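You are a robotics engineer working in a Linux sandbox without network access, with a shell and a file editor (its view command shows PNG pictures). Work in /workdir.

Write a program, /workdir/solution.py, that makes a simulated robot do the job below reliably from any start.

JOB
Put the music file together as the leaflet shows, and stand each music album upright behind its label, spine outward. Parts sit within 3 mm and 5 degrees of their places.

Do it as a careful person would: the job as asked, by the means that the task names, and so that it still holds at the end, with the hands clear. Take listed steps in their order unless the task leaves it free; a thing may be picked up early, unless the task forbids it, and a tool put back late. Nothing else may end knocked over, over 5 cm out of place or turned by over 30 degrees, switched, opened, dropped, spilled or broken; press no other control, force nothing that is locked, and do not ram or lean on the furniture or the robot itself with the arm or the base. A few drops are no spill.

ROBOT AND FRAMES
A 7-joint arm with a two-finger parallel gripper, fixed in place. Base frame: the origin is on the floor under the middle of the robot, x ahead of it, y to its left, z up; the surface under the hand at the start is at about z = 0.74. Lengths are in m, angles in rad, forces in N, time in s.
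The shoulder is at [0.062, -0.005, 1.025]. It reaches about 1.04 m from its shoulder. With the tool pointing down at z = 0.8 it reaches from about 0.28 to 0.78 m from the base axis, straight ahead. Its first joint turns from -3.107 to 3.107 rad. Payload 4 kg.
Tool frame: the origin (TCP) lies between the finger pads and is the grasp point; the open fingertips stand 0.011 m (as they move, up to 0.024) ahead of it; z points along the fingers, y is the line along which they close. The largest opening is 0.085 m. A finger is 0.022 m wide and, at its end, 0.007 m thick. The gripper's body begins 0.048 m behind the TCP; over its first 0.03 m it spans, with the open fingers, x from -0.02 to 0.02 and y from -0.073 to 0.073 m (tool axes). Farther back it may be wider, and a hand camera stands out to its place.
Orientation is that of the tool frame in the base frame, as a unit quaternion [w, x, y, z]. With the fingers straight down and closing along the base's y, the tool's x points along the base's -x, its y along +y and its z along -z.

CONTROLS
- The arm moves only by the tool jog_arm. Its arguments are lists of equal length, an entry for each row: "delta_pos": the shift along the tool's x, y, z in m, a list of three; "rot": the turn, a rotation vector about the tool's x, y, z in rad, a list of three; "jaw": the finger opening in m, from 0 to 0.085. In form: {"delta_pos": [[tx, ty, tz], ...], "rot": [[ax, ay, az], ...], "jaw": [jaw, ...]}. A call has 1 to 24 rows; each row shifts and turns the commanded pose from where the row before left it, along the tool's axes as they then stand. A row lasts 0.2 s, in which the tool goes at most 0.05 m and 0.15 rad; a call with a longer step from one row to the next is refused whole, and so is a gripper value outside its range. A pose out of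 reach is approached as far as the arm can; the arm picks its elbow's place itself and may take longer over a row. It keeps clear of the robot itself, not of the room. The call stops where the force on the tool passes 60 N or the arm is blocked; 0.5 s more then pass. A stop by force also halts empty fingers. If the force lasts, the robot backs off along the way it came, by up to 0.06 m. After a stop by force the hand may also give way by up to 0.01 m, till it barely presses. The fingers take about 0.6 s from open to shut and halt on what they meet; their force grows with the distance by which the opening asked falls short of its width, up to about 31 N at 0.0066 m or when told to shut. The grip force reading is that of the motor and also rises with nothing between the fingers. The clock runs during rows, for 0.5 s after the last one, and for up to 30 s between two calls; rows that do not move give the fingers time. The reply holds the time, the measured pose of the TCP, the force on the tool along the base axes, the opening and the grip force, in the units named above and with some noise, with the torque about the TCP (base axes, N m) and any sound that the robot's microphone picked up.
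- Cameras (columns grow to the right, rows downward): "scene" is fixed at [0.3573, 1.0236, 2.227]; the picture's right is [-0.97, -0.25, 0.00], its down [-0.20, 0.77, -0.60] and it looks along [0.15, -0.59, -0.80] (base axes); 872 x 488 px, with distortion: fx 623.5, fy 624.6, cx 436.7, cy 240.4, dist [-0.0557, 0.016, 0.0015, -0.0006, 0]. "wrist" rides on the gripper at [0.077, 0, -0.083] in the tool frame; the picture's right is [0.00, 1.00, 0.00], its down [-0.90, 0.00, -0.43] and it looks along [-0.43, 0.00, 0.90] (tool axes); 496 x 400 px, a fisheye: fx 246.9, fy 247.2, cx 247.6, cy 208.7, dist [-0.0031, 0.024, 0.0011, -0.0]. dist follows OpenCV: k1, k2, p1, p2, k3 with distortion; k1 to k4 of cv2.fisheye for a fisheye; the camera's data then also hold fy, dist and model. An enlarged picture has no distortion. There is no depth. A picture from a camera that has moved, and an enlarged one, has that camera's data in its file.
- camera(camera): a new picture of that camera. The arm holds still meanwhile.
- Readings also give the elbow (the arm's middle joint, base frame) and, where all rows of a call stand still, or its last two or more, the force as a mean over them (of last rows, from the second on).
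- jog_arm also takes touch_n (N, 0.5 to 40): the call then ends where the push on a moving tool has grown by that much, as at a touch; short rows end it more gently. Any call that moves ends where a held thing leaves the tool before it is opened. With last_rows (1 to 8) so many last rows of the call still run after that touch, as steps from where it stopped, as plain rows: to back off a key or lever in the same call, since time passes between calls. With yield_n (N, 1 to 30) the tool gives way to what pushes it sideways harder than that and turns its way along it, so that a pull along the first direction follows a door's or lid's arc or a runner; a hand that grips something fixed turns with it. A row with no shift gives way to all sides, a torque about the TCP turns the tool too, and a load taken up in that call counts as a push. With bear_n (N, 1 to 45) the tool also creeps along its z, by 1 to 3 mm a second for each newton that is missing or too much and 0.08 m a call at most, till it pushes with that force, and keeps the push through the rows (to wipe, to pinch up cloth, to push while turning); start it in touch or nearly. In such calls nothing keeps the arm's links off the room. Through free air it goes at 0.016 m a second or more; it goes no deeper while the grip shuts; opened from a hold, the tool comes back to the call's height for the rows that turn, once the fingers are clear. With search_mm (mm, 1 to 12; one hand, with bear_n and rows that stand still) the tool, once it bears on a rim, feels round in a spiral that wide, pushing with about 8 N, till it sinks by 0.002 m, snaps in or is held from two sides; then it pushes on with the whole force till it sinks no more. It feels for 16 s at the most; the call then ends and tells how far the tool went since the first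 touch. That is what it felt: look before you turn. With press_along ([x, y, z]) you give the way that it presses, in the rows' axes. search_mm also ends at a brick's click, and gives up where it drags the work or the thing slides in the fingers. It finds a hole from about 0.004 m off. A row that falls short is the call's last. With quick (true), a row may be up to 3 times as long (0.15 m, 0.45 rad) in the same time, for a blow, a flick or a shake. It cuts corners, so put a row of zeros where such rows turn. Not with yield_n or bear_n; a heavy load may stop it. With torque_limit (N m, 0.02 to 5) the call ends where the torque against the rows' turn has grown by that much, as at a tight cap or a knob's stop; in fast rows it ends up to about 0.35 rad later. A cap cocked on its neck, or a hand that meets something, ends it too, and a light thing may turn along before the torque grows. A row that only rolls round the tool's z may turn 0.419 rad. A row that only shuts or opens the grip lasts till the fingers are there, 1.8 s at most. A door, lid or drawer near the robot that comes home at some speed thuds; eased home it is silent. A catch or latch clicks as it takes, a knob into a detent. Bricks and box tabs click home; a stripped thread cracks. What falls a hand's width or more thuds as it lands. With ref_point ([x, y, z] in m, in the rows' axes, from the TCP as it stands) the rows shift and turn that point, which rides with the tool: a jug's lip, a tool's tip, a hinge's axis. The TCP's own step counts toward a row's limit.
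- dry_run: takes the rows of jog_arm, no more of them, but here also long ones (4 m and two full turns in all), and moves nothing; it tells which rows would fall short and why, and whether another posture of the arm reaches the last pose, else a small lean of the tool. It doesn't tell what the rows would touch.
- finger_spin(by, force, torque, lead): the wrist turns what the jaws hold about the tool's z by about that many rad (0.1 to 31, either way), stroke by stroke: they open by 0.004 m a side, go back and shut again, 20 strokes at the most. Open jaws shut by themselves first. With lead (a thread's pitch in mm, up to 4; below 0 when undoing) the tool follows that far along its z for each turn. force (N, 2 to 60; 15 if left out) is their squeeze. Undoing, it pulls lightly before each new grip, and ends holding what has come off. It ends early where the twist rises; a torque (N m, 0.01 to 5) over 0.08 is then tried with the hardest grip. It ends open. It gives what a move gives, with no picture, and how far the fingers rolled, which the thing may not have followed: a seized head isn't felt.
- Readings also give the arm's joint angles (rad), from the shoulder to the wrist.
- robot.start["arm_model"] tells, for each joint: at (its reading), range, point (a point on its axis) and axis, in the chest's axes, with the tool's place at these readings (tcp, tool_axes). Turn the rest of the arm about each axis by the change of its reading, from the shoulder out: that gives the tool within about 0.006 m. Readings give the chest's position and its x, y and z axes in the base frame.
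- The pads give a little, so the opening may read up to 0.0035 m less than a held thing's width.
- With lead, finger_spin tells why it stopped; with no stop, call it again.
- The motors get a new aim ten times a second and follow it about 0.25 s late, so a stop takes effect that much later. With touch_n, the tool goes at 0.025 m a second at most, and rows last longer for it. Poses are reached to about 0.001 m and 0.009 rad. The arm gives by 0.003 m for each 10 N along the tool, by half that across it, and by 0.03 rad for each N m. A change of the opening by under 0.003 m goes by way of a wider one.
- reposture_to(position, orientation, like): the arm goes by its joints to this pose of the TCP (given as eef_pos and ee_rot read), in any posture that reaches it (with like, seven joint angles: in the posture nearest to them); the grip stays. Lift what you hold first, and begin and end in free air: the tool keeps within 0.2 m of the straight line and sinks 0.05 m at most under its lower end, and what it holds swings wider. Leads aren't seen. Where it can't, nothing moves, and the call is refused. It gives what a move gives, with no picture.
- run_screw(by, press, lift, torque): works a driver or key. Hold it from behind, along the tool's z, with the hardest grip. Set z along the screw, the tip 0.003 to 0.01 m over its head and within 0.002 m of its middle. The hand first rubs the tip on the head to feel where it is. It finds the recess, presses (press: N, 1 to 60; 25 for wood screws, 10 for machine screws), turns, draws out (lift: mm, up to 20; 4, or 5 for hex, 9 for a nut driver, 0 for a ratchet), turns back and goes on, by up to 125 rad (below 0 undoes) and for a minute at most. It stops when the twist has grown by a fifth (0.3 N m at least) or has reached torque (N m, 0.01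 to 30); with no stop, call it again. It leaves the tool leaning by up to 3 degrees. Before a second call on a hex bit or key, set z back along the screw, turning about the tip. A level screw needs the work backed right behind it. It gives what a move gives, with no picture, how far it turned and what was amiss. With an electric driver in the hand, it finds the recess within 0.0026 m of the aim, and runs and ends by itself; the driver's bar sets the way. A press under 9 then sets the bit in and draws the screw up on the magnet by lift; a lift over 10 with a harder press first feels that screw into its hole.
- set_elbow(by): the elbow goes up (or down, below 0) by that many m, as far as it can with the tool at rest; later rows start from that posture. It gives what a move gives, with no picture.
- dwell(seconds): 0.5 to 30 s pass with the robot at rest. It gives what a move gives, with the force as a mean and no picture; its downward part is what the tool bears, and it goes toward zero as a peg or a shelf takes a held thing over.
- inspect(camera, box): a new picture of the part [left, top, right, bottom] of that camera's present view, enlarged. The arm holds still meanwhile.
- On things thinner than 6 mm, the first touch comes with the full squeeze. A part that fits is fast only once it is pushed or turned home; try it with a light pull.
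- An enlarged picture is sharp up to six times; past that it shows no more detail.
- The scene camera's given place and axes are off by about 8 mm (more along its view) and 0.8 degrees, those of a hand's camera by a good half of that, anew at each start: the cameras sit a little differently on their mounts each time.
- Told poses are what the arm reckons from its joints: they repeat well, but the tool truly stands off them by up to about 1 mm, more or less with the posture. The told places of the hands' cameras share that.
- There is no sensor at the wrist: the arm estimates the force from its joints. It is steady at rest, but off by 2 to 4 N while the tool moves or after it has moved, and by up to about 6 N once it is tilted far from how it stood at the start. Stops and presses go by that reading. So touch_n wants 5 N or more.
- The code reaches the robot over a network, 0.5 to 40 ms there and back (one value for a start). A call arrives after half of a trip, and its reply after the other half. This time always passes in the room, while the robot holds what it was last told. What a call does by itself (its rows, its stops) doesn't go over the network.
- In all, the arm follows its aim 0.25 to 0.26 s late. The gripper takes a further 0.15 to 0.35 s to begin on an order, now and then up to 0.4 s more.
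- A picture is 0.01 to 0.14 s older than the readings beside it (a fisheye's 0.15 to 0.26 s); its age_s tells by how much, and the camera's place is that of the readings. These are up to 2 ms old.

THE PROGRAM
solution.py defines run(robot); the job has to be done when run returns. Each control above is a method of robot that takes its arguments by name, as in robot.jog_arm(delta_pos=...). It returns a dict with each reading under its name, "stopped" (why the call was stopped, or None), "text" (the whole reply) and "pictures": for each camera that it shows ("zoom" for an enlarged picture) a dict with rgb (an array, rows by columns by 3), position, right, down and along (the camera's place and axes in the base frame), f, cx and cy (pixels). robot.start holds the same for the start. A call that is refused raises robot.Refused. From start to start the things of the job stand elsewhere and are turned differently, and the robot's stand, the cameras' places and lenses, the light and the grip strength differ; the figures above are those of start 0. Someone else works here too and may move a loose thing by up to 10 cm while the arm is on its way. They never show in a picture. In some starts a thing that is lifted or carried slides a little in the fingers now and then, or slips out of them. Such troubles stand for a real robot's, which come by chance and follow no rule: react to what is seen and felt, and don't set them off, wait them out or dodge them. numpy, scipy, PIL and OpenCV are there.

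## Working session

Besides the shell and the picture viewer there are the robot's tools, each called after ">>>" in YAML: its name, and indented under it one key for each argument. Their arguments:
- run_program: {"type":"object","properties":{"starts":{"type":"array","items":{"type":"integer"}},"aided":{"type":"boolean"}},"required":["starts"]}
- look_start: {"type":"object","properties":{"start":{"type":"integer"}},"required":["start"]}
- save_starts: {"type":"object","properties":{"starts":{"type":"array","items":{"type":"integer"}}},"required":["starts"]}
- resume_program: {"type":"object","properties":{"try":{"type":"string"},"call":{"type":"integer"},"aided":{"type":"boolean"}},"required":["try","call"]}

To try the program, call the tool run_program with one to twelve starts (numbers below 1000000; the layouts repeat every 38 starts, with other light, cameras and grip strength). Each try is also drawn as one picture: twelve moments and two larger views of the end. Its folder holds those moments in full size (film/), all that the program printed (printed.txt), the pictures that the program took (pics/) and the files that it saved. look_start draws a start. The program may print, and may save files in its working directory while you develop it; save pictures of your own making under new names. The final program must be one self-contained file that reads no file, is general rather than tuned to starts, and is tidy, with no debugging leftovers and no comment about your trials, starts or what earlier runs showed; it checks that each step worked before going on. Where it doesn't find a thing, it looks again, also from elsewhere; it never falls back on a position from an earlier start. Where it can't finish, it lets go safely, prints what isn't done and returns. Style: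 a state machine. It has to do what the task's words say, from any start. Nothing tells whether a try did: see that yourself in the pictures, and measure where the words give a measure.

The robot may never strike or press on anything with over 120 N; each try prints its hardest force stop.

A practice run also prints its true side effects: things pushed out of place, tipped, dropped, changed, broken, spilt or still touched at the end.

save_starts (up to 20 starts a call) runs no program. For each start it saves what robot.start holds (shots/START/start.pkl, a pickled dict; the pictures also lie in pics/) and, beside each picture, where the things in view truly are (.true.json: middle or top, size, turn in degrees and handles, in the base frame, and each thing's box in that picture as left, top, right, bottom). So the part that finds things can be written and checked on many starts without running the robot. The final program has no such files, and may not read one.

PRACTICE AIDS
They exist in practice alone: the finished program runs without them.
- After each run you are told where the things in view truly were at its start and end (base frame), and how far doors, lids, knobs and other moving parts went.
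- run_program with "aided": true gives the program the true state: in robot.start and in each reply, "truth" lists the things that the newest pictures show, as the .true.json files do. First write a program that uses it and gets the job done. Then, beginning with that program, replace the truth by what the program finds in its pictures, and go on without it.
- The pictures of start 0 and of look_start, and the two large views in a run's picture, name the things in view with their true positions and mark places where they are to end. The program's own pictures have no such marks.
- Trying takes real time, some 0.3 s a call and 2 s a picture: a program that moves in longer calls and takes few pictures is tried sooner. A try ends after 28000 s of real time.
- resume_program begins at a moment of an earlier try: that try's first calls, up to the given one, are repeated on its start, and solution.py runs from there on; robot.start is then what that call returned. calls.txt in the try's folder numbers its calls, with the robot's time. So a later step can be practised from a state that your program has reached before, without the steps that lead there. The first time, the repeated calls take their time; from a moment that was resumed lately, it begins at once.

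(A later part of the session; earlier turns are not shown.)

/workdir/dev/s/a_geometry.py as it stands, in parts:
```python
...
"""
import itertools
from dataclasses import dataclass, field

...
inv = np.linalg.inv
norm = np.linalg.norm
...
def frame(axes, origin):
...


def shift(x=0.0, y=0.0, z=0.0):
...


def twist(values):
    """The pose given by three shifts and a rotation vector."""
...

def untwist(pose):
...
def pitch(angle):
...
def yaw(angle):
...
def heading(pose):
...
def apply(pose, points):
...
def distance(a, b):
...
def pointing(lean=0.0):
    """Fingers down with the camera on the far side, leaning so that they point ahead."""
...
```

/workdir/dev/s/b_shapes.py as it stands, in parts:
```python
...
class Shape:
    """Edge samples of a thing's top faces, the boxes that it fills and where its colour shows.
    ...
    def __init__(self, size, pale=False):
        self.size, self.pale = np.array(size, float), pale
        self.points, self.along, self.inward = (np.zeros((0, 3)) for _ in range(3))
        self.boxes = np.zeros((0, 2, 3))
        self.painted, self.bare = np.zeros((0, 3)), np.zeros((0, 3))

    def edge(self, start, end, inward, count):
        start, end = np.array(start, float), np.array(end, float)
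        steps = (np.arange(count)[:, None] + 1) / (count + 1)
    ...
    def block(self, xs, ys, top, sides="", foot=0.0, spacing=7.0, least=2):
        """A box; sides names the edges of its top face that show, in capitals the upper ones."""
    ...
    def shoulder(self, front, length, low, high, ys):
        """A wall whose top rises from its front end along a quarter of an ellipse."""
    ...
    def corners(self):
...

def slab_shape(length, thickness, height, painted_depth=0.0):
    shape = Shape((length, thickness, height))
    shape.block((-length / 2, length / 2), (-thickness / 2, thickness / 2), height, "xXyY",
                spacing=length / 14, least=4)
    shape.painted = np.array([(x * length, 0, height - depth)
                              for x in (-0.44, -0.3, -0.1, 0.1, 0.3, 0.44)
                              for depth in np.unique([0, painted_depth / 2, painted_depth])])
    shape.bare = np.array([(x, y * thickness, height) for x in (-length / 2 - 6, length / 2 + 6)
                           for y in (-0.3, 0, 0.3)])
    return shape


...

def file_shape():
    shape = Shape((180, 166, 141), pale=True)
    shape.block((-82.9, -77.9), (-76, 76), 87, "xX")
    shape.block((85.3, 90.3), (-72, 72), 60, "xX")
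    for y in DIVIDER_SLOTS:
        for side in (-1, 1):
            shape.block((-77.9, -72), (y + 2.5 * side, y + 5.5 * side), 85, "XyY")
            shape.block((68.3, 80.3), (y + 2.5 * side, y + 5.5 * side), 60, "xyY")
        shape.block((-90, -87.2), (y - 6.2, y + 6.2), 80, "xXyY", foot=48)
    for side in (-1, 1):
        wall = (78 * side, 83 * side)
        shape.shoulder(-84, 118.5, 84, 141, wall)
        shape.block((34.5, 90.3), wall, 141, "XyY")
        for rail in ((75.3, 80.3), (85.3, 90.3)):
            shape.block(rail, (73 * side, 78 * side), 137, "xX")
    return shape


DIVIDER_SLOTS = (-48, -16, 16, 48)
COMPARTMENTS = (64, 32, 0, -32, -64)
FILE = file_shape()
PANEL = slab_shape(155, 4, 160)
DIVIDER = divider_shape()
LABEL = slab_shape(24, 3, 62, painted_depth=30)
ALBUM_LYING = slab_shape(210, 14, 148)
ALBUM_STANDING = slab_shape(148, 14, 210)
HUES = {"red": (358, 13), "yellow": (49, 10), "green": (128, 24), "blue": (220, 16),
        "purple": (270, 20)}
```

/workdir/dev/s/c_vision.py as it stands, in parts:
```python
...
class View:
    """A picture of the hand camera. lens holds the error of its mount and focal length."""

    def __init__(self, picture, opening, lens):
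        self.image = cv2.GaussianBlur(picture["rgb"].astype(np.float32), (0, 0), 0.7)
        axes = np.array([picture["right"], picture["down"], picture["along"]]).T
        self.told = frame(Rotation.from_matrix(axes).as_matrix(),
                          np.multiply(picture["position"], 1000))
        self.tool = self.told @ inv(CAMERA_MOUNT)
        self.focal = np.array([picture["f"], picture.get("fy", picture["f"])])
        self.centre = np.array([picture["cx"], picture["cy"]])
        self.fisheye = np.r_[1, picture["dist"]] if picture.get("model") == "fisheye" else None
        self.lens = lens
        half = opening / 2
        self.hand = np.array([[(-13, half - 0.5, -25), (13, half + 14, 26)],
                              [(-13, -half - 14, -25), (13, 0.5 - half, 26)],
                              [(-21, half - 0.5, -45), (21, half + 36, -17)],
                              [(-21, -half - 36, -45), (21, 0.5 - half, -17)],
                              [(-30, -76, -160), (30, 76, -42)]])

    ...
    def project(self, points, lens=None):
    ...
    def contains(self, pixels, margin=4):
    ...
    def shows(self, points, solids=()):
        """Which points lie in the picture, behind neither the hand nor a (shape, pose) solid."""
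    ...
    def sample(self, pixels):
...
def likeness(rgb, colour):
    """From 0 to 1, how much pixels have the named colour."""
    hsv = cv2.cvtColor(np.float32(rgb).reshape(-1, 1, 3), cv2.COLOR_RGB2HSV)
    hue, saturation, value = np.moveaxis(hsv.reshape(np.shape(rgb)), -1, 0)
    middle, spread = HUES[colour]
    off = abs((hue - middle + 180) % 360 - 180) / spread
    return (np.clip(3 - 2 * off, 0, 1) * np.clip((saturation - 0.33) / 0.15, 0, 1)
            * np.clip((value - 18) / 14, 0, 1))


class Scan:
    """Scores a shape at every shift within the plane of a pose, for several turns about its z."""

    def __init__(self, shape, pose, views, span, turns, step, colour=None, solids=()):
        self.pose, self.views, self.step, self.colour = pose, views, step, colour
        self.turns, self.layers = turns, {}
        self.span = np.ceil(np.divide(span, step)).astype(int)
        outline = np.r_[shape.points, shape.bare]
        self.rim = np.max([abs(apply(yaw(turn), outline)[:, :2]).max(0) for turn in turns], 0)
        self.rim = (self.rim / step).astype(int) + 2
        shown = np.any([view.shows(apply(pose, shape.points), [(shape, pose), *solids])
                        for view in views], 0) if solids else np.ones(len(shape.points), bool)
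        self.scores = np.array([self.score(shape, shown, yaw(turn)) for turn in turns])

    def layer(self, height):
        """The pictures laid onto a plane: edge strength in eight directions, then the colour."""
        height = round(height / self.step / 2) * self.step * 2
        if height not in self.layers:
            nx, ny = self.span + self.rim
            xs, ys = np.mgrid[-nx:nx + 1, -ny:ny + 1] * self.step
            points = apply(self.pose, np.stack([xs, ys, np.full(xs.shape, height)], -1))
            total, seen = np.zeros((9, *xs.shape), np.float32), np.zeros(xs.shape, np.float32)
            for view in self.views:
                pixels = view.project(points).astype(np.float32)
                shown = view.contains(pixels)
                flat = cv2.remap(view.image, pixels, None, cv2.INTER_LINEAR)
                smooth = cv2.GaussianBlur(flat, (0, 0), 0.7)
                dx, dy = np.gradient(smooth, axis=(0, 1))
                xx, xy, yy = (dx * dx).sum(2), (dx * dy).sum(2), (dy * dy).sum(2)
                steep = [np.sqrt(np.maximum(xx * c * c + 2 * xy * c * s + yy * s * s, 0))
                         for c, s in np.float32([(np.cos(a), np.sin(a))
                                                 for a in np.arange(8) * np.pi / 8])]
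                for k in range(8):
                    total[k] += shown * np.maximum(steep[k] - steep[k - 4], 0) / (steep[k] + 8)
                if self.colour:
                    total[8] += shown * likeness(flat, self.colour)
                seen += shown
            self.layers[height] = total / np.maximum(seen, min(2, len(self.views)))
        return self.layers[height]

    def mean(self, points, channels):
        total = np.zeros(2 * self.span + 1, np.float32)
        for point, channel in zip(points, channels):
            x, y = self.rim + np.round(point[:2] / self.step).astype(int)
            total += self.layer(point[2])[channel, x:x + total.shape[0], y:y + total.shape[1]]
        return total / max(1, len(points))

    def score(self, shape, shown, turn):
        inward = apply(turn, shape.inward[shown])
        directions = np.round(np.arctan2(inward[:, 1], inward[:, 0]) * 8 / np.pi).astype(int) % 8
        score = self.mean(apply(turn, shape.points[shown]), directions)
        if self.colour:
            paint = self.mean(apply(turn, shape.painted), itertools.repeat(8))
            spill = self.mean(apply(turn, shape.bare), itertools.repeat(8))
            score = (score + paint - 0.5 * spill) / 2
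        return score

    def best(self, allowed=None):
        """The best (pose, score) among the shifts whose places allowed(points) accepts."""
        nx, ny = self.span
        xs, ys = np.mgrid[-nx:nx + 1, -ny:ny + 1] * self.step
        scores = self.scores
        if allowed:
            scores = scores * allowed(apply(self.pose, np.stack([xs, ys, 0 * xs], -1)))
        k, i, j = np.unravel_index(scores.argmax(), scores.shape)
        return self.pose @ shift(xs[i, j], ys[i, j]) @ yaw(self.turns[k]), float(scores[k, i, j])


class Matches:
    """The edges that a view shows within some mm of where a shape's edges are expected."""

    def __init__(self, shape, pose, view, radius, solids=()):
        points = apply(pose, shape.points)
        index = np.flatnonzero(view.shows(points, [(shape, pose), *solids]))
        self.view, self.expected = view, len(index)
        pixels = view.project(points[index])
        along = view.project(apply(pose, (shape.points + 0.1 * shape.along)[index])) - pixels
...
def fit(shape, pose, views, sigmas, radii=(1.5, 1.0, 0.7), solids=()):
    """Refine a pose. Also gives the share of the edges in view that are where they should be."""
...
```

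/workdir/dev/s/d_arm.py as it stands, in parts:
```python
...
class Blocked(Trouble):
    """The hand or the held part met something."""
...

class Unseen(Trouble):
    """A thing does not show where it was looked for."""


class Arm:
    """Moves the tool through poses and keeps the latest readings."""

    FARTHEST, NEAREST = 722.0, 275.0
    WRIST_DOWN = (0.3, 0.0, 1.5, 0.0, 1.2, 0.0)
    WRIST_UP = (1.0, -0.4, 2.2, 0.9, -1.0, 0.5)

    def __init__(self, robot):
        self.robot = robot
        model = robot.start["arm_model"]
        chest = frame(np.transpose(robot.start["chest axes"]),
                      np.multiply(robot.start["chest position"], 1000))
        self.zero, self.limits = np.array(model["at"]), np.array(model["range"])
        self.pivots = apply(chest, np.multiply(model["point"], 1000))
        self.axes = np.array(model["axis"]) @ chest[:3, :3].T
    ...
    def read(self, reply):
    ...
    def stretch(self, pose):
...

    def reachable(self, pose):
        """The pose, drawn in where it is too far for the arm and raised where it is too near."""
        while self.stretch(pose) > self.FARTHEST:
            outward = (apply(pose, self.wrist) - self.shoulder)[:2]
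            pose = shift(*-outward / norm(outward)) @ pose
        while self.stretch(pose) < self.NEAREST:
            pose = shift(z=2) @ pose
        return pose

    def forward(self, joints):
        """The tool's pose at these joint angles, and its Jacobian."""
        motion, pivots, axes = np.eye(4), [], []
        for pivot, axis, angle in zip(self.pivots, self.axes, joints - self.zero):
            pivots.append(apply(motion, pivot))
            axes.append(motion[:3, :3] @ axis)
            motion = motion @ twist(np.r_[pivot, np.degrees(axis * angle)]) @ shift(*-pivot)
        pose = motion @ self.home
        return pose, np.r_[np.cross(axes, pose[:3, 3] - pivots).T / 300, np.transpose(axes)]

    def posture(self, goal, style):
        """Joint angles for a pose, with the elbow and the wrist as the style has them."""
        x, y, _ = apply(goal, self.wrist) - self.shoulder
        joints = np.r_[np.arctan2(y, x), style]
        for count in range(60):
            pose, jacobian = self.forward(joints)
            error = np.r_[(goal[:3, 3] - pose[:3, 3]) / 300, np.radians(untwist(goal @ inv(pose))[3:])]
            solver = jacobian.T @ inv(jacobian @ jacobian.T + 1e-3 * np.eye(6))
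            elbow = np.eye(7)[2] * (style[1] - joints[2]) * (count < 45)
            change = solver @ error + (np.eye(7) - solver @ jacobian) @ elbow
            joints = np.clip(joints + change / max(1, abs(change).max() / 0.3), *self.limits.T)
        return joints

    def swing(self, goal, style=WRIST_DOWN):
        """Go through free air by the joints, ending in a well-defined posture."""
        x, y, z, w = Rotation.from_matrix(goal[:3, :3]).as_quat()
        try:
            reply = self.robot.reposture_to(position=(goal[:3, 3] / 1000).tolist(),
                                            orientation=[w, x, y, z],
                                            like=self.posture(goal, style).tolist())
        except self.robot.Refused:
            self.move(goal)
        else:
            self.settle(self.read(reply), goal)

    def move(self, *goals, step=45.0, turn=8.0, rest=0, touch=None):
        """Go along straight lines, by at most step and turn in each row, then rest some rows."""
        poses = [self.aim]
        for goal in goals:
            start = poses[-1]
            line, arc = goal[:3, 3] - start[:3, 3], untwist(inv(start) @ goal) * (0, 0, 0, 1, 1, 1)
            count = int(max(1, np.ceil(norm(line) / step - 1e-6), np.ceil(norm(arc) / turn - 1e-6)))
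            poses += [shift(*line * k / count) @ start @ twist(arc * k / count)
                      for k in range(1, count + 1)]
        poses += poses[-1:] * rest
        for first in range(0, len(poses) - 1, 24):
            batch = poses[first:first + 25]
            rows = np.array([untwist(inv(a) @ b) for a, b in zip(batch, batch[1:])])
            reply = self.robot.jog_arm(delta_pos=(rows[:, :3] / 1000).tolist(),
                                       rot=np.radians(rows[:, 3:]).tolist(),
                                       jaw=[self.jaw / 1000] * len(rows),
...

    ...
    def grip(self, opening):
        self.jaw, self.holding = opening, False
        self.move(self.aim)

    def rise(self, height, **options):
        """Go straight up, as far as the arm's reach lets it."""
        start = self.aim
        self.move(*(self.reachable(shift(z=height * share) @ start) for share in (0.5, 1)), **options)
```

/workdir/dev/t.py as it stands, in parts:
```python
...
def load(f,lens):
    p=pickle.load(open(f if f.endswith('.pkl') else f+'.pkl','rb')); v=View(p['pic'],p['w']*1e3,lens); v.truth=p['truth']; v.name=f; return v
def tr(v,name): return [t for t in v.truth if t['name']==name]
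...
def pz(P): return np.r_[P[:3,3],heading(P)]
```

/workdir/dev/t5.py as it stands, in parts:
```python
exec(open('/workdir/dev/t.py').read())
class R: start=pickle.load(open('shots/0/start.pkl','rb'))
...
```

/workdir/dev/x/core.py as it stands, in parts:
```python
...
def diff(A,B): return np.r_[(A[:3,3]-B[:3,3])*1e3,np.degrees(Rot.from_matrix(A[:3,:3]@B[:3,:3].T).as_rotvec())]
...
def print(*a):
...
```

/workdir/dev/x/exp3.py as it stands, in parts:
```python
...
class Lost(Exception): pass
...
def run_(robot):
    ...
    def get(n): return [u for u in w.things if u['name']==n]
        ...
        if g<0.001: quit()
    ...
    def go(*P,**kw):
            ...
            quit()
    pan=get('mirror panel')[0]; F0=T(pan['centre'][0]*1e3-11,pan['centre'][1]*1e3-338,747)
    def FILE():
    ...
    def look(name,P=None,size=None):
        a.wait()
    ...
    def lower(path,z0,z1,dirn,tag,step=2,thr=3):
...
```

```bash
cd /workdir; python3 - <<'E'
import re
s=open('dev/s/c_vision.py').read()
i=s.index('class Scan:'); j=s.index('class Matches:')
s=s[:i]+'''class Scan:
    """Scores a shape at every shift within the plane of a pose, for several turns about its z."""

    def __init__(self, shape, pose, views, span, turns, step, colour=None, solids=()):
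        self.pose, self.views, self.step, self.colour = pose, views, step, colour
        self.turns, self.solids, self.layers = turns, solids, {}
        self.span = np.ceil(np.divide(span, step)).astype(int)
        outline = np.r_[shape.points, shape.painted, shape.bare]
        rim = np.max([abs(apply(yaw(turn), outline)[:, :2]).max(0) for turn in turns], 0)
        self.rim = (rim / step).astype(int) + 2
        self.scores = np.array([self.score(shape, yaw(turn)) for turn in turns])

    def places(self, span, height):
        xs, ys = np.mgrid[-span[0]:span[0] + 1, -span[1]:span[1] + 1] * self.step
        return apply(self.pose, np.stack([xs, ys, np.full(xs.shape, height)], -1))

    def layer(self, height):
        """The pictures laid onto a plane: edge strength in eight directions, then the colour."""
        height = round(height / self.step) * self.step
        if height in self.layers:
            return self.layers[height]
        points = self.places(self.span + self.rim, height)
        size, coarse = points.shape[:2], points[::4, ::4]
        edges, paint = np.zeros((8, *size), np.float32), np.ones(size, np.float32)
        seen = np.zeros(size, np.float32)
        for view in self.views:
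            rays = coarse - view.camera()[:3, 3]
            shown = view.shows(coarse.reshape(-1, 3), self.solids).reshape(coarse.shape[:2])
            shown &= norm(rays[..., :2], axis=2) < -1.3 * rays[..., 2]
            if not shown.any():
                continue
            shown = shown.repeat(4, 0).repeat(4, 1)[:size[0], :size[1]]
            flat = cv2.remap(view.image, np.float32(view.project(points)), None, cv2.INTER_LINEAR)
            dx, dy = np.gradient(cv2.GaussianBlur(flat, (0, 0), 0.6), axis=(0, 1))
            xx, xy, yy = (dx * dx).sum(2), (dx * dy).sum(2), (dy * dy).sum(2)
            steep = [np.sqrt(np.maximum(xx * c * c + 2 * xy * c * s + yy * s * s, 0))
                     for c, s in np.float32([(np.cos(a), np.sin(a)) for a in np.arange(8) * np.pi / 8])]
            for k in range(8):
                edges[k] += shown * np.maximum(steep[k] - steep[k - 4], 0) / (steep[k] + 8)
            if self.colour:
                paint = np.where(shown, np.minimum(paint, likeness(flat, self.colour)), paint)
            seen += shown
        lacking = np.maximum(min(2, len(self.views)) - seen, 0)
        self.layers[height] = np.r_[(edges + 0.15 * lacking) / (seen + lacking),
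                                    [paint * seen / (seen + lacking)]]
        return self.layers[height]

    def mean(self, points, channels):
        total = np.zeros(2 * self.span + 1, np.float32)
        for point, channel in zip(points, channels):
            x, y = self.rim + np.round(point[:2] / self.step).astype(int)
            total += self.layer(point[2])[channel, x:x + total.shape[0], y:y + total.shape[1]]
        return total / max(1, len(points))

    def score(self, shape, turn):
        """High only where the edges on all sides show, and the colour fills the shape alone."""
        points, inward = apply(turn, shape.points), apply(turn, shape.inward)
        directions = np.round(np.arctan2(inward[:, 1], inward[:, 0]) * 8 / np.pi).astype(int) % 8
        sides = [(shape.inward == side).all(1) for side in np.unique(shape.inward, axis=0)]
        score = np.exp(np.average([np.log(self.mean(points[side], directions[side]) + 0.05)
                                   for side in sides], 0, [side.sum() ** 0.5 for side in sides]))
        if self.colour:
            paint = self.mean(apply(turn, shape.painted), itertools.repeat(8))
            spill = self.mean(apply(turn, shape.bare), itertools.repeat(8))
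            score = score * (0.1 + 0.9 * paint) * (1 - 0.7 * spill)
        return score

    def best(self, taken=()):
        """The best (pose, score) that keeps off the footprints of some (shape, pose) solids."""
        places, scores = self.places(self.span, 0), self.scores
        for shape, pose in taken:
            near = abs(apply(inv(pose), places)[..., :2]) < shape.size[:2] / 2 + 12
            scores = scores * ~near.all(2)
        k, i, j = np.unravel_index(scores.argmax(), scores.shape)
        return frame(self.pose[:3, :3], places[i, j]) @ yaw(self.turns[k]), float(scores[k, i, j])


'''+s[j:]
s=s.replace('''    def __init__(self, picture, opening, lens):
        self.image = cv2.GaussianBlur(picture["rgb"].astype(np.float32), (0, 0), 0.7)''','''    def __init__(self, picture, opening, lens, balance):
        self.image = cv2.GaussianBlur(np.float32(picture["rgb"] * balance), (0, 0), 0.7)''')
i=s.index('    middle, spread = HUES'); j=s.index('class Scan:')
s=s[:i]+'''    middle, spread, palest, deepest = COLOURS[colour]
    off = abs((hue - middle + 180) % 360 - 180) / spread
    return (np.clip(3 - 2 * off, 0, 1) * np.clip((value - 18) / 14, 0, 1)
            * np.clip(np.minimum(saturation / palest - 0.7, deepest - saturation + 0.1) / 0.3, 0, 1))


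'''.replace("np.clip(np.minimum(saturation / palest - 0.7, deepest - saturation + 0.1) / 0.3, 0, 1)","np.clip(1 + np.minimum(saturation - palest, deepest - saturation) / 0.1, 0, 1)")+s[j:]
s+='''def find_sag(shape, pose, view):
    """How far below a pose the held part hangs, from where its far end shows, and how clearly."""
    drops = np.arange(-4, 45, 0.2)
    thickness = shape.size[1]

    def pixels(offset):
        return view.project(apply(pose, shape.tip + offset) - drops[:, None] * (0, 0, 1))

    def colours(steps, side):
        return view.sample(tip[:, None] + back[:, None] * steps[:, None] + across[:, None] * side)

    def contrast(a, b):
        difference = norm(a - b, axis=-1)
        return difference / (difference + 20)

    def band(steps):
        middle, aside = colours(steps, 0), thickness / 2 + 1.3
        return np.minimum(*(contrast(middle, colours(steps, side)) for side in (-aside, aside))).mean(1)

    tip = pixels(0)
    across, back = pixels(np.array([0, 1, 0])) - tip, pixels(shape.back) - tip
    back /= norm(back, axis=1, keepdims=True)
    steps = np.linspace(0.8, 6, 8) * norm(across, axis=1).mean()
    end = np.mean([contrast(colours(np.array([2.0]), side), colours(np.array([-2.0]), side))[:, 0]
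                   for side in np.array([-0.2, 0, 0.2]) * thickness], 0)
    score = end * (band(steps) - band(-steps) + 0.3) * view.contains(tip) / (1 + abs(drops) / 80)
    return drops[score.argmax()], score.max()


def read_order(view, beyond):
    """The albums' colours from left to right in the leaflet's largest drawing, or None."""
    rows, columns = np.indices(view.image.shape[:2])
    rays = np.dstack([(np.dstack([columns, rows]) - view.centre) / view.focal, np.ones(rows.shape)])
    camera = inv(beyond) @ view.camera()
    rays = rays @ camera[:3, :3].T
    ahead = camera[0, 3] + rays[..., 0] * camera[2, 3] / np.maximum(-rays[..., 2], 1e-3) > 0
    masks = {colour: np.float32((likeness(view.image, colour) > 0.5) & ahead) for colour in ALBUM_COLOURS}
    window = int(view.focal[0] * 0.15)
    paper = np.float32(view.image.min(2) > 0.7 * view.image.max(2))
    amount = np.min([cv2.blur(mask, (window, window)) for mask in masks.values()], 0)
    amount *= cv2.blur(paper, (2 * window, 2 * window)) > 0.5
    if amount.max() < 0.01:
        return None
    row, column = np.unravel_index(cv2.blur(amount, (window // 2, window // 2)).argmax(), rows.shape)
    near = np.hypot(rows - row, columns - column) < 0.75 * window
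    middles = {}
    for colour, mask in masks.items():
        count, _, stats, centres = cv2.connectedComponentsWithStats(np.uint8(mask * near))
        if count < 2:
            return None
        middles[colour] = centres[1 + stats[1:, cv2.CC_STAT_AREA].argmax(), 0]
    gaps = np.diff(sorted(middles.values()))
    return sorted(middles, key=middles.get) if gaps.min() > 0.4 * np.median(gaps) else None


class Eye:
    """Takes the hand camera's pictures."""

    def __init__(self, robot, arm):
        self.robot, self.arm = robot, arm
        self.lens, self.balance = np.zeros(7), np.ones(3)
        self.first = self.view(robot.start["pictures"]["wrist"])

    def view(self, picture):
        return View(picture, self.arm.opening, self.lens, self.balance)

    def wide(self):
        return self.view(self.robot.camera(camera="wrist")["pictures"]["wrist"])

    def close(self, points):
        """An enlarged picture of the part of the view that holds these points."""
        pixels = self.first.project(apply(self.first.tool @ inv(self.arm.aim), points))
        size = np.array(self.first.image.shape[1::-1])
        low, high = np.clip(pixels.min(0) - 12, 0, size), np.clip(pixels.max(0) + 12, 0, size)
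        half = np.clip((high - low).max(), 100, 300) / 2
        middle = np.clip((low + high) / 2, half, size - half)
        box = [int(value) for value in np.r_[middle - half, middle + half]]
        return self.view(self.robot.inspect(camera="wrist", box=box)["pictures"]["zoom"])


'''
open('dev/s/c_vision.py','w').write(s)

s=open('dev/s/b_shapes.py').read()
s=s.replace('''        self.painted, self.bare = np.zeros((0, 3)), np.zeros((0, 3))
''','''        self.painted, self.bare = np.zeros((0, 3)), np.zeros((0, 3))
        # The end that the camera sees of a held part, and the way along the part from there.
        self.tip, self.back = self.size * (0.5, 0, 1), np.array([-1.0, 0, 0])
''')
i=s.index('def slab_shape'); j=s.index('def file_shape')
s=s[:i]+'''def slab_shape(length, thickness, height):
    shape = Shape((length, thickness, height))
    shape.block((-length / 2, length / 2), (-thickness / 2, thickness / 2), height, "xXyY",
                spacing=length / 14, least=4)
    shape.painted = np.array([(x * length, 0, height) for x in np.linspace(-0.45, 0.45, 10)])
    shape.bare = np.array([(x, 0, height) for x in (-length / 2 - 6, length / 2 + 6)])
    return shape


def label_shape():
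    shape = slab_shape(24, 3, 62)
    shape.painted = np.array([(x, 0, z) for x in (-10, -4, 4, 10) for z in (60, 44, 24)])
    shape.bare = np.array([(x, 0, z) for x in (-17, 17) for z in (60, 44)])
    shape.tip, shape.back = np.array([12.0, 0, 0]), np.array([0, 0, 1.0])
    return shape


def divider_shape():
    shape = Shape((157, 4, 125))
    shape.shoulder(-78.5, 103, 75, 125, (-2, 2))
    shape.block((24.5, 78.5), (-2, 2), 125, "XyY", spacing=9, least=4)
    shape.painted = np.array([(x, 0, 125) for x in np.linspace(10, 74, 8)])
    shape.bare = np.array([(85, 0, 125)])
    return shape


'''+s[j:]
s=s.replace("LABEL = slab_shape(24, 3, 62, painted_depth=30)","LABEL = label_shape()")
i=s.index('HUES =')
s=s[:i]+'''# Hue, its spread, and the least and the most saturation.
COLOURS = {"red": (0, 12, 0.5, 1), "yellow": (48, 8, 0.55, 1), "green": (127, 20, 0.36, 1),
           "blue": (220, 16, 0.42, 1), "purple": (268, 20, 0.35, 1),
           "pink": (10, 14, 0.18, 0.5), "copper": (14, 16, 0.15, 0.8)}
ALBUM_COLOURS = ("red", "yellow", "green", "blue", "purple")


'''
open('dev/s/b_shapes.py','w').write(s)

s=open('dev/s/d_arm.py').read()
i=s.index('    def reachable'); j=s.index('    def forward')
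s=s[:i]+'''    def reachable(self, pose):
        """The pose, drawn back where it is too far for the arm and raised where it is too near."""
        for _ in range(200):
            if self.stretch(pose) > self.FARTHEST:
                pose = shift(x=-2) @ pose
            elif self.stretch(pose) < self.NEAREST:
                pose = shift(z=2) @ pose
        return pose

'''+s[j:]
s=s.replace('''    WRIST_DOWN = (0.3, 0.0, 1.5, 0.0, 1.2, 0.0)
    WRIST_UP = (1.0, -0.4, 2.2, 0.9, -1.0, 0.5)
''','').replace("FARTHEST, NEAREST = 722.0, 275.0","FARTHEST, NEAREST = 722.0, 270.0")
s=s.replace('''    def posture(self, goal, style):
        """Joint angles for a pose, with the elbow and the wrist as the style has them."""
        x, y, _ = apply(goal, self.wrist) - self.shoulder
        joints = np.r_[np.arctan2(y, x), style]''','''    def posture(self, goal):
        """Joint angles for a pose, with the elbow on top and the forearm hardly rolled."""
        x, y, _ = apply(goal, self.wrist) - self.shoulder
        lean = np.arccos(-goal[2, 2])
        joints = np.array([np.arctan2(y, x), 0.3, 0, 1.5, 0, 1.4 - 1.5 * lean, 0])''')
s=s.replace("elbow = np.eye(7)[2] * (style[1] - joints[2]) * (count < 45)","elbow = -np.eye(7)[2] * joints[2] * (count < 45)")
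s=s.replace("def swing(self, goal, style=WRIST_DOWN):","def swing(self, goal):").replace("self.posture(goal, style)","self.posture(goal)")
s=s.replace("turn=8.0, rest=0,","turn=8.0, rest=2,")
s=s.replace('''        self.jaw, self.holding = opening, False
        self.move(self.aim)
''','''        self.jaw, self.holding = opening, False
        self.move(self.aim, rest=0)
''')
i=s.index('    def rise')
s=s[:i]+'''    def rise(self, height, **options):
        """Go straight up to a height of the tool, drawing back as the arm's reach demands."""
        way = height - self.aim[2, 3]
        if way > 0.5:
            shares = np.linspace(0, 1, 2 + int(way / 45))[1:]
            self.move(*(self.reachable(shift(z=way * share) @ self.aim) for share in shares), **options)


'''
open('dev/s/d_arm.py','w').write(s)
E
cat > dev/s/e_job.py <<'E'
# ---------------------------------------------------------------- the job

@dataclass(frozen=True, eq=False)
class Kind:
    """How one kind of part is handled."""
    name: str
    shape: Shape
    grip_at: tuple      # x and z of the grasp on the part
    lean: float         # of the fingers at the grasp
    gap: float          # opening that goes round the part
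    release: float      # opening that lets go of it in the file
    sunk: float         # how deep it stands in its holder
    most_sag: float     # how far it may slide in the fingers before it is gripped anew
    carried: float      # height of its foot over the mat on the way


MIRROR = Kind("mirror panel", PANEL, (0, 128), 15, 24, 20, 27, 17, 182)
WALL = Kind("divider", DIVIDER, (5, 112), 20, 20, 14, 27, 16, 182)
TAG = Kind("label", LABEL, (0, 58), 0, 20, 11, 15, 14, 150)
LYING = Kind("album", ALBUM_LYING, (0, 134), 0, 28, 28, 46, 9, 190)
STANDING = Kind("album", ALBUM_STANDING, (0, 201), 20, 36, 19, 46, 15, 250)

HOLDER_FLOOR = 6.0      # over the mat
FILE_FLOOR = 12.0
TRAVEL_HEIGHT = 290.0
UPEND = shift(z=74) @ pitch(90) @ shift(z=-105)     # the standing album within the lying one


@dataclass(eq=False)
class Part:
    kind: Kind
    colour: str
    goal: np.ndarray                # in the file's frame
    pose: np.ndarray = None         # where it was last seen at rest
    home: np.ndarray = None         # where it last stood in its holder
    done: bool = False
    troubles: int = 0

    def name(self):
        return f"{self.colour} {self.kind.name}"

    def paint(self):
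        """The colour of its upper edge; the pages at an album's head have none."""
        return None if self.kind is STANDING else self.colour


class State(enum.Enum):
    FIND_FILE = enum.auto()
    CALIBRATE = enum.auto()
    READ_LEAFLET = enum.auto()
    CHOOSE = enum.auto()
    SURVEY = enum.auto()
    LOCATE = enum.auto()
    GRASP = enum.auto()
    STAND_UP = enum.auto()
    CARRY = enum.auto()
    INSERT = enum.auto()
    CHECK = enum.auto()
    PUT_BACK = enum.auto()
    WITHDRAW = enum.auto()
    REVIEW = enum.auto()
    FINISH = enum.auto()
    DONE = enum.auto()


class Job:
    """The state machine. Each state is the method of its name, and gives the next state."""

    MOST_TROUBLES = 9

    def __init__(self, robot):
        self.arm = Arm(robot)
        self.eye = Eye(robot, self.arm)
        self.file = shift(600, 0, 742)      # until it is found: the middle of the reach
        self.parts, self.part = [], None
        self.held = np.eye(4)               # the held part in the tool's frame
        self.album_slots = []
        self.surveys = self.troubles = self.reviews = 0

    def run(self):
        state = State.FIND_FILE
        while state is not State.DONE:
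            try:
                state = getattr(self, state.name.lower())()
            except Trouble as trouble:
                state = self.react(state, trouble)

    def react(self, state, trouble):
        """The state that deals with a step gone wrong."""
        part = self.part
        print(f"{state.name.lower()}{f' ({part.name()})' if part else ''}: {trouble}")
        if state is State.FINISH:
            return State.DONE
        if part is None:
            self.troubles += 1
            if self.troubles > self.MOST_TROUBLES:
                return State.FINISH
            return State.CHOOSE if self.parts else State.FIND_FILE
        part.troubles += 1
        if self.arm.holding:
            if state is State.PUT_BACK and part.troubles > self.MOST_TROUBLES:
                return State.FINISH
            again = state in (State.CARRY, State.INSERT) and part.troubles % 3
            return State.CARRY if again and not isinstance(trouble, Slid) else State.PUT_BACK
        if part.troubles > self.MOST_TROUBLES:
            return State.FINISH
        if isinstance(trouble, Unseen):
            part.pose = None
            return State.SURVEY
        if state is State.INSERT:
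            part.pose = self.file @ part.goal
        return State.WITHDRAW

    # ---- helpers

    def travel(self, goal, jaw=None):
        """Take the empty hand over everything to a pose."""
        arm, height = self.arm, self.file[2, 3] + TRAVEL_HEIGHT
        arm.rise(height, rest=0)
        arm.swing(arm.reachable(shift(z=max(0, height - goal[2, 3])) @ goal))
        arm.jaw = jaw or arm.jaw
        arm.move(arm.reachable(goal))

    def solids(self, but=None):
        """The parts that may hide something from the camera."""
        known = [part for part in self.parts if part.pose is not None and part is not but]
        solids = [(part.kind.shape, self.file @ part.goal if part.done else part.pose)
                  for part in known if not (part is self.part and self.arm.holding)]
        if self.arm.holding:
            solids.append((self.part.kind.shape, self.arm.aim @ self.held))
        return solids

    def in_file(self, pose):
        return (abs((inv(self.file) @ pose)[:2, 3]) < 100).all()

    def look_at_file(self):
        return self.eye.close(apply(self.file, FILE.corners()))

    def track_file(self, views):
        """Bring the file's pose up to date; it is loose and may have been moved."""
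        solids = self.solids()
        for span, turn, step in ((0, 0, 0), (14, 4, 1.0), (130, 30, 2.0)):
            guess = self.file
            if span > 100:
                views = views + [self.eye.wide()]
                solids = solids[-1:] if self.arm.holding else []
            if span:
                turns = np.arange(-turn, turn + step, step)
                guess, _ = Scan(FILE, guess, views, (span, span), turns, step, solids=solids).best()
            pose, support = fit(FILE, guess, views, (2, 2, 0.3, 0, 0, 1), solids=solids)
            if support > 0.5:
                moved = distance(pose, self.file)
                self.file = pose
                return moved
        raise Unseen("the file does not show")

    def measure(self, part, span):
        """Look at a part from where the hand is, within a span of where it is thought to be."""
        shape = part.kind.shape
        top = shape.corners()[1::2]
        view = self.eye.close(apply(part.pose, np.r_[top + (*span, 0), top - (*span, 0)]))
        turns = np.arange(-6, 6.1, 6 if part.kind is TAG else 0.75)
        pose, _ = Scan(shape, part.pose, [view], span, turns, 0.5, part.paint()).best()
        pose, support = fit(shape, pose, [view], (1, 1, 0, 0, 0, 2), radii=(0.8, 0.6))
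        if support < 0.6:
            raise Unseen("it is not where it was")
        part.pose = pose

    def check_hold(self):
        """See how the part hangs in the fingers. Gives how far it has slid since the last look."""
        kind = self.part.kind
        tip = apply(self.arm.aim @ self.held, kind.shape.tip)
        view = self.eye.close([tip, tip - (0, 0, 45), self.arm.aim[:3, 3]])
        pose = view.tool @ self.held
        sag, clarity = find_sag(kind.shape, pose, view)
        if clarity < 0.1:
            raise Slid("it does not show in the fingers as it should")
        pose, _ = fit(kind.shape, shift(z=-sag) @ pose, [view], (0, 0.3, 0, 0, 0, 0.1), radii=(1.0, 0.7))
        self.held = inv(view.tool) @ pose
        return sag

    def require_hold(self):
        self.check_hold()
        kind = self.part.kind
        if inv(self.held)[2, 3] - kind.grip_at[1] > kind.most_sag:
            raise Slid("it has slid too far in the fingers")

    def grasp_pose(self, part):
        """The tool's pose at the grasp, leaning as far as the reach calls for."""
        (x, z), lean = part.kind.grip_at, part.kind.lean
        if part.kind is TAG and self.in_file(part.pose):
            z = max(z, self.file[2, 3] + 113 - part.pose[2, 3])
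        while part.kind is LYING and lean < 40 and self.arm.stretch(
                part.pose @ shift(x, 0, z + 55) @ pointing(lean)) > Arm.FARTHEST:
            lean += 1
        return part.pose @ shift(x, 0, z) @ pointing(lean)

    def bring(self, *poses, **options):
        """Move so that the held part goes through these poses."""
        self.arm.move(*(pose @ inv(self.held) for pose in poses), **options)

    def feel_down(self, path, start, end, limit, step=2.0):
        """Lower the part along path(height) in steps, and yield each height at which it bears."""
        self.bring(path(start + 3), path(start), step=20, rest=3)
        free, height = self.arm.force[2], start
        while height > end:
            height = max(end, height - step)
            self.bring(path(height))
            while self.arm.force[2] - free > limit:
                yield height

    def enter(self, path, start, end, across, limit=3.0, step=2.0):
        """Lower the part into a slot; where it bears on the rim, slide it to and fro across it."""
        sweeps = [1.5, 2.5, 3.5, 2.0, 3.0]
        for height in self.feel_down(path, start, end, limit, step):
            if not sweeps:
                raise Blocked("it does not go into its slot")
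            if self.check_hold() > 2:
                self.bring(path(height + 3), path(height))
                sweeps.pop()
                continue
            aside = np.multiply(across, sweeps.pop(0))
            ends = [shift(*aside * side) @ path(height) for side in (1, 1, -1, -1, 0)]
            self.bring(*ends, step=1.3)

    def seat(self, path, floor, limit=5.0):
        """Lower the part within its slot until it stands on the floor."""
        self.bring(path(floor + 15), touch=14)
        bears = next(self.feel_down(path, floor + 12, floor - 7, limit), floor)
        if bears > floor + 3 and bears - self.check_hold() > floor + 4:
            raise Blocked("it does not go all the way down")

    def set_down(self, pose):
        """Stand the held part in a slot of a holder, from above, and let go."""
        kind = self.part.kind

        def path(height):
            return shift(z=height) @ pose

        foot = (self.arm.aim @ self.held)[2, 3] - pose[2, 3]
        if foot > kind.sunk:
            self.enter(path, kind.sunk + 14, kind.sunk - 10, pose[:3, 1], limit=4, step=3)
        self.seat(path, 0, limit=7)
        self.arm.grip(kind.gap)
        self.part.pose = self.part.home = pose

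    # ---- getting ready

    def find_file(self):
        views = []
        height = 1130 + 30 * (self.troubles % 3)
        for y in (0, 200, -200):
            self.travel(shift(480 + 40 * (self.troubles % 2), y, height) @ pointing(20))
            views.append(self.eye.wide())
        middle = shift(600, 0, self.file[2, 3])
        self.file, score = Scan(FILE, middle, views, (250, 400), np.arange(-45, 46, 3), 2.5).best()
        if score < 0.22:
            raise Unseen("the file does not show")
        return State.CALIBRATE

    def calibrate(self):
        """Measure how the camera truly sits on the hand, from views of the file all round."""
        views, poses = [], []
        for x, y, z, turn, lean in ((-60, -110, 280, 0, 20), (-40, 0, 250, -70, 15),
                                    (0, 0, 250, 0, 0), (-150, 0, 270, 0, 40),
                                    (-40, 0, 250, 70, 15), (-60, 110, 280, 0, 20)):
            self.travel(self.file @ yaw(turn) @ shift(x, y, z) @ pointing(lean))
            view = self.look_at_file()
            scans = [Scan(FILE, self.file @ shift(z=dz), [view], (15, 15), np.arange(-3, 4, 1.5), 1.25)
                     for dz in range(-20, 21, 5)]
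            guess, _ = max((scan.best() for scan in scans), key=lambda found: found[1])
            pose, support = fit(FILE, guess, [view], (5, 5, 5, 1, 1, 2), radii=(2, 1.5, 1, 1))
            if support > 0.5:
                views.append(view)
                poses.append(pose)
        if len(views) < 5:
            raise Unseen("the file does not show from all sides")
        self.file, support = calibrate(views, poses, self.eye.lens)
        if support < 0.5:
            self.eye.lens[:] = 0
            raise Unseen("the views of the file do not agree")
        white = np.median([view.sample(view.project(apply(self.file, (x, y, FILE_FLOOR))[None]))[0]
                           for view in views for x in (-20, 20) for y in (-25, 25)], 0)
        self.eye.balance = self.eye.balance * white.mean() / white
        return State.READ_LEAFLET

    def read_leaflet(self):
        """Read the order of the labels; two views have to agree on it."""
        orders = []
        for x, y, turn in ((-40, 0, 0), (-20, 70, 0), (-20, -70, 0), (-60, 0, 30), (-60, 0, -30)):
            stand = self.file @ shift(x, y) @ yaw(turn)
            self.travel(stand @ shift(z=330) @ pointing(45))
            view = self.eye.close(apply(stand, [(220, -160, 0), (220, 160, 0), (400, 0, 250)]))
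            order = read_order(view, self.file @ shift(100, 0, 160))
            if order and order in orders:
                break
            orders.append(order)
        else:
            raise Unseen("the leaflet cannot be read")
        side = 90 if self.file[1, 3] > -1 else -90
        places = list(zip(order, COMPARTMENTS))
        self.parts = (
            [Part(MIRROR, "copper", shift(82.8, 0, FILE_FLOOR) @ yaw(side))]
            + [Part(WALL, "pink", shift(1.5, y, FILE_FLOOR)) for y in DIVIDER_SLOTS]
            + [Part(TAG, colour, shift(-84.9, y, 48) @ yaw(90)) for colour, y in places]
            + [Part(LYING, colour, shift(1.4, y, FILE_FLOOR)) for colour, y in places])
        return State.SURVEY

    # ---- finding the parts

    def survey(self):
        """Look over the table on both sides of the file for the parts whose places are unknown."""
        x, aside, z = ((-50, 0, 320), (-90, 50, 370), (-10, -50, 350))[self.surveys % 3]
        self.surveys += 1
        views = []
        for y in (320, 200, -200, -320) if self.surveys == 1 else (340, 200, 0, -200, -340):
            self.travel(self.file @ shift(x, y + aside, z) @ pointing(5), jaw=85)
            views.append(self.eye.close(apply(self.file, [(-190, y - 200, 40), (110, y + 200, 130)])))
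        level = self.file @ shift(-20, 0, HOLDER_FLOOR)
        missing = [part for part in self.parts if part.pose is None]
        scans = {}
        for part in sorted(missing, key=lambda part: -part.kind.shape.size.prod()):
            kind = part.kind
            if (kind, part.colour) not in scans:
                if kind is TAG:
                    grid = level @ yaw(90), views, (540, 260), np.arange(-30, 31, 10), 1.5
                else:
                    grid = level, views, (220, 540), np.arange(-20, 21, 1.5), 1.5
                scans[kind, part.colour] = Scan(kind.shape, *grid, part.paint())
            pose, score = scans[kind, part.colour].best(self.solids() + [(FILE, self.file)])
            if score > 0.15:
                part.pose = pose
        return State.CHOOSE

    def choose(self):
        """The next part: the leaflet's order of kinds, and among albums the outermost first."""
        left = [part for part in self.parts if not part.done]
        if not left:
            self.part = None
            return State.REVIEW
        peers = [part for part in left if part.kind.name == left[0].kind.name]
        seen = [part for part in peers if part.pose is not None]
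        if not seen:
            self.part = peers[0]
            raise Unseen("it is nowhere to be seen")
        self.part = max(seen, key=lambda part: (part.kind is STANDING, distance(part.pose, self.file)))
        return State.LOCATE

    def locate(self):
        """Measure the part from above, and once more just before the fingers go round it."""
        part = self.part
        over = part.kind.shape.size[2] - part.kind.grip_at[1]
        back = -70 if part.kind is TAG else 0
        self.travel(shift(z=over + 105) @ self.grasp_pose(part) @ shift(x=back), jaw=part.kind.gap)
        self.measure(part, (22, 14))
        self.arm.move(self.arm.reachable(shift(z=over + 36) @ self.grasp_pose(part)))
        self.measure(part, (3, 3))
        if not self.in_file(part.pose):
            part.home = part.pose
        return State.GRASP

    # ---- handling a part

    def grasp(self):
        arm, part = self.arm, self.part
        goal = self.grasp_pose(part)
        over = part.kind.shape.size[2] - part.kind.grip_at[1]
        arm.move(arm.reachable(shift(z=over + 28) @ goal), goal, step=20, touch=14)
        arm.grip(0)
        if not -3 < arm.opening - part.kind.shape.size[1] < 2 or arm.opening < 1.2:
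            raise Blocked("the fingers have not closed on it")
        arm.holding = True
        error = untwist(inv(part.pose) @ goal @ inv(arm.pose) @ part.pose) * (1, 0, 1, 0, 1, 0)
        self.held = inv(goal) @ part.pose @ twist(error)
        arm.rise(goal[2, 3] + part.kind.sunk + 8, step=8)
        self.require_hold()
        return State.STAND_UP if part.kind is LYING else State.CARRY

    def tip_hand(self, place, leans):
        """Lean the hand through these angles within the arm's own plane, above a place."""
        arm = self.arm
        x, y, _ = place[:3, 3] - arm.shoulder
        spot = (shift(*arm.shoulder[:2], self.file[2, 3] + 360)
                @ yaw(np.degrees(np.arctan2(y, x))) @ shift(x=585))
        arm.rise(spot[2, 3], rest=0)
        arm.move(arm.reachable(spot @ pointing(leans[0])), rest=0)
        for lean in leans:
            arm.swing(arm.reachable(spot @ pointing(lean)))

    def stand_up(self):
        """Turn a lying album upright and stand it in the book block, to be gripped at its head."""
        arm, part = self.arm, self.part
        lean = np.degrees(np.arccos(-arm.aim[2, 2]))
        self.album_slots.append(part.pose @ shift(x=-30))
        upright = self.held @ UPEND
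        roomy = [slot for slot in self.album_slots
                 if arm.stretch(slot @ shift(z=110) @ inv(upright)) > 300]
        slot = roomy[-1] if roomy else self.album_slots[0]
        self.tip_hand(slot, (lean, lean + 45, lean + 90))
        part.kind, self.held = STANDING, upright
        self.bring(shift(z=235) @ slot, shift(z=100) @ slot)
        self.set_down(slot)
        arm.move(arm.aim @ shift(z=-35), step=15, rest=0)
        self.tip_hand(slot, (lean + 90, lean + 45, 20))
        return State.LOCATE

    def carry(self):
        """Bring the part high over the file, and look at both."""
        arm, part = self.arm, self.part
        height = part.kind.carried
        arm.rise(arm.aim[2, 3] + self.file[2, 3] + height - (arm.aim @ self.held)[2, 3], rest=0)
        for _ in range(3):
            back = {TAG: -25, STANDING: -90}.get(part.kind, -30)
            above = self.file @ shift(back, 0, height - part.goal[2, 3]) @ part.goal
            arm.move(arm.reachable(above @ inv(self.held)), step=35)
            if self.track_file([self.look_at_file()]) < 8:
                break
        self.require_hold()
        return State.INSERT

    def hover(self, pose):
        """Hold the part just over its slot and take the last look at both."""
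        self.bring(pose, step=25)
        if self.track_file([self.look_at_file()]) > 8:
            raise Blocked("the file has moved")
        self.check_hold()

    def insert(self):
        arm, part = self.arm, self.part
        {MIRROR: self.insert_panel, WALL: self.insert_divider, TAG: self.insert_label,
         STANDING: self.insert_album}[part.kind](part.goal)
        arm.grip(part.kind.release)
        part.pose = self.file @ part.goal
        arm.rise(part.pose[2, 3] + part.kind.shape.size[2] + 32, step=15, rest=0)
        return State.CHECK

    def insert_panel(self, goal):
        """Tilt one corner into its rail, then the other, and slide the panel down."""
        def path(height, corner=77.5, tilt=0.0, back=0.0):
            for lean in np.arange(0, 12, 0.25):
                pose = (self.file @ shift(82.8 - back, 0, 137) @ pitch(-lean) @ yaw(heading(goal))
                        @ shift(corner, 0, height - 137) @ pitch(tilt) @ shift(x=-77.5))
                if self.arm.stretch(pose @ inv(self.held)) < Arm.FARTHEST + 5:
                    break
            return pose

        self.hover(path(155, 75.5, 5.5, 15))
        across = self.file[:3, 0]
        self.bring(path(150, 75.5, 5.5))
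        self.enter(lambda height: path(height, 75.5, 5.5), 142, 130, across)
        self.bring(path(130, 78, 5.5), path(133, 78.5, 3.5), step=2)
        self.enter(lambda height: path(height, 78.5, 3.5), 133, 121, across)
        self.bring(path(122), step=2, turn=1.2)
        self.bring(*map(path, (105, 85, 60)), touch=14)
        self.seat(path, FILE_FLOOR)

    def insert_divider(self, goal):
        """Tilt the front corner between the front ribs, then level it into the rear ones."""
        def path(height, corner=-77.0, tilt=0.0):
            return self.file @ shift(corner, goal[1, 3], height) @ pitch(-tilt) @ shift(x=78.5)

        self.hover(path(110, -85, 8))
        across = self.file[:3, 1]
        self.bring(path(101, -82, 8), path(95, -75.5, 8), step=20)
        self.enter(lambda height: path(height, -75.5, 8), 90, 77, across)
        self.bring(path(72), step=2, turn=1.7)
        self.enter(path, 66, 52, across)
        self.seat(path, FILE_FLOOR)

    def insert_label(self, goal):
        """Lay the label against the front wall and slide it down its pocket."""
        def path(height, back=0.0):
            return self.file @ shift(-84.3 - back, goal[1, 3], height) @ yaw(90)

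        self.hover(path(97, 8))
        self.bring(path(84, 3), path(83.5), step=4)
        self.enter(lambda height: path(min(height, 83.5)), 83, 72, self.file[:3, 1])
        clear_of_wall = 113 - inv(self.held)[2, 3]
        self.bring(path(max(52, clear_of_wall), 0.6), step=10)

    def insert_album(self, goal):
        def path(height):
            return self.file @ shift(z=height - FILE_FLOOR) @ goal

        self.arm.move(self.arm.reachable(shift(x=-12) @ path(STANDING.carried) @ inv(self.held)), rest=0)
        self.bring(shift(x=-12) @ path(185), path(158), step=25)
        self.seat(path, FILE_FLOOR, limit=4)

    # ---- checking and mending

    def view_from_both_sides(self, part):
        views = []
        for side in (-55, 55):
            x, y, z = apply(part.goal, (0, side, part.kind.shape.size[2] + 95))
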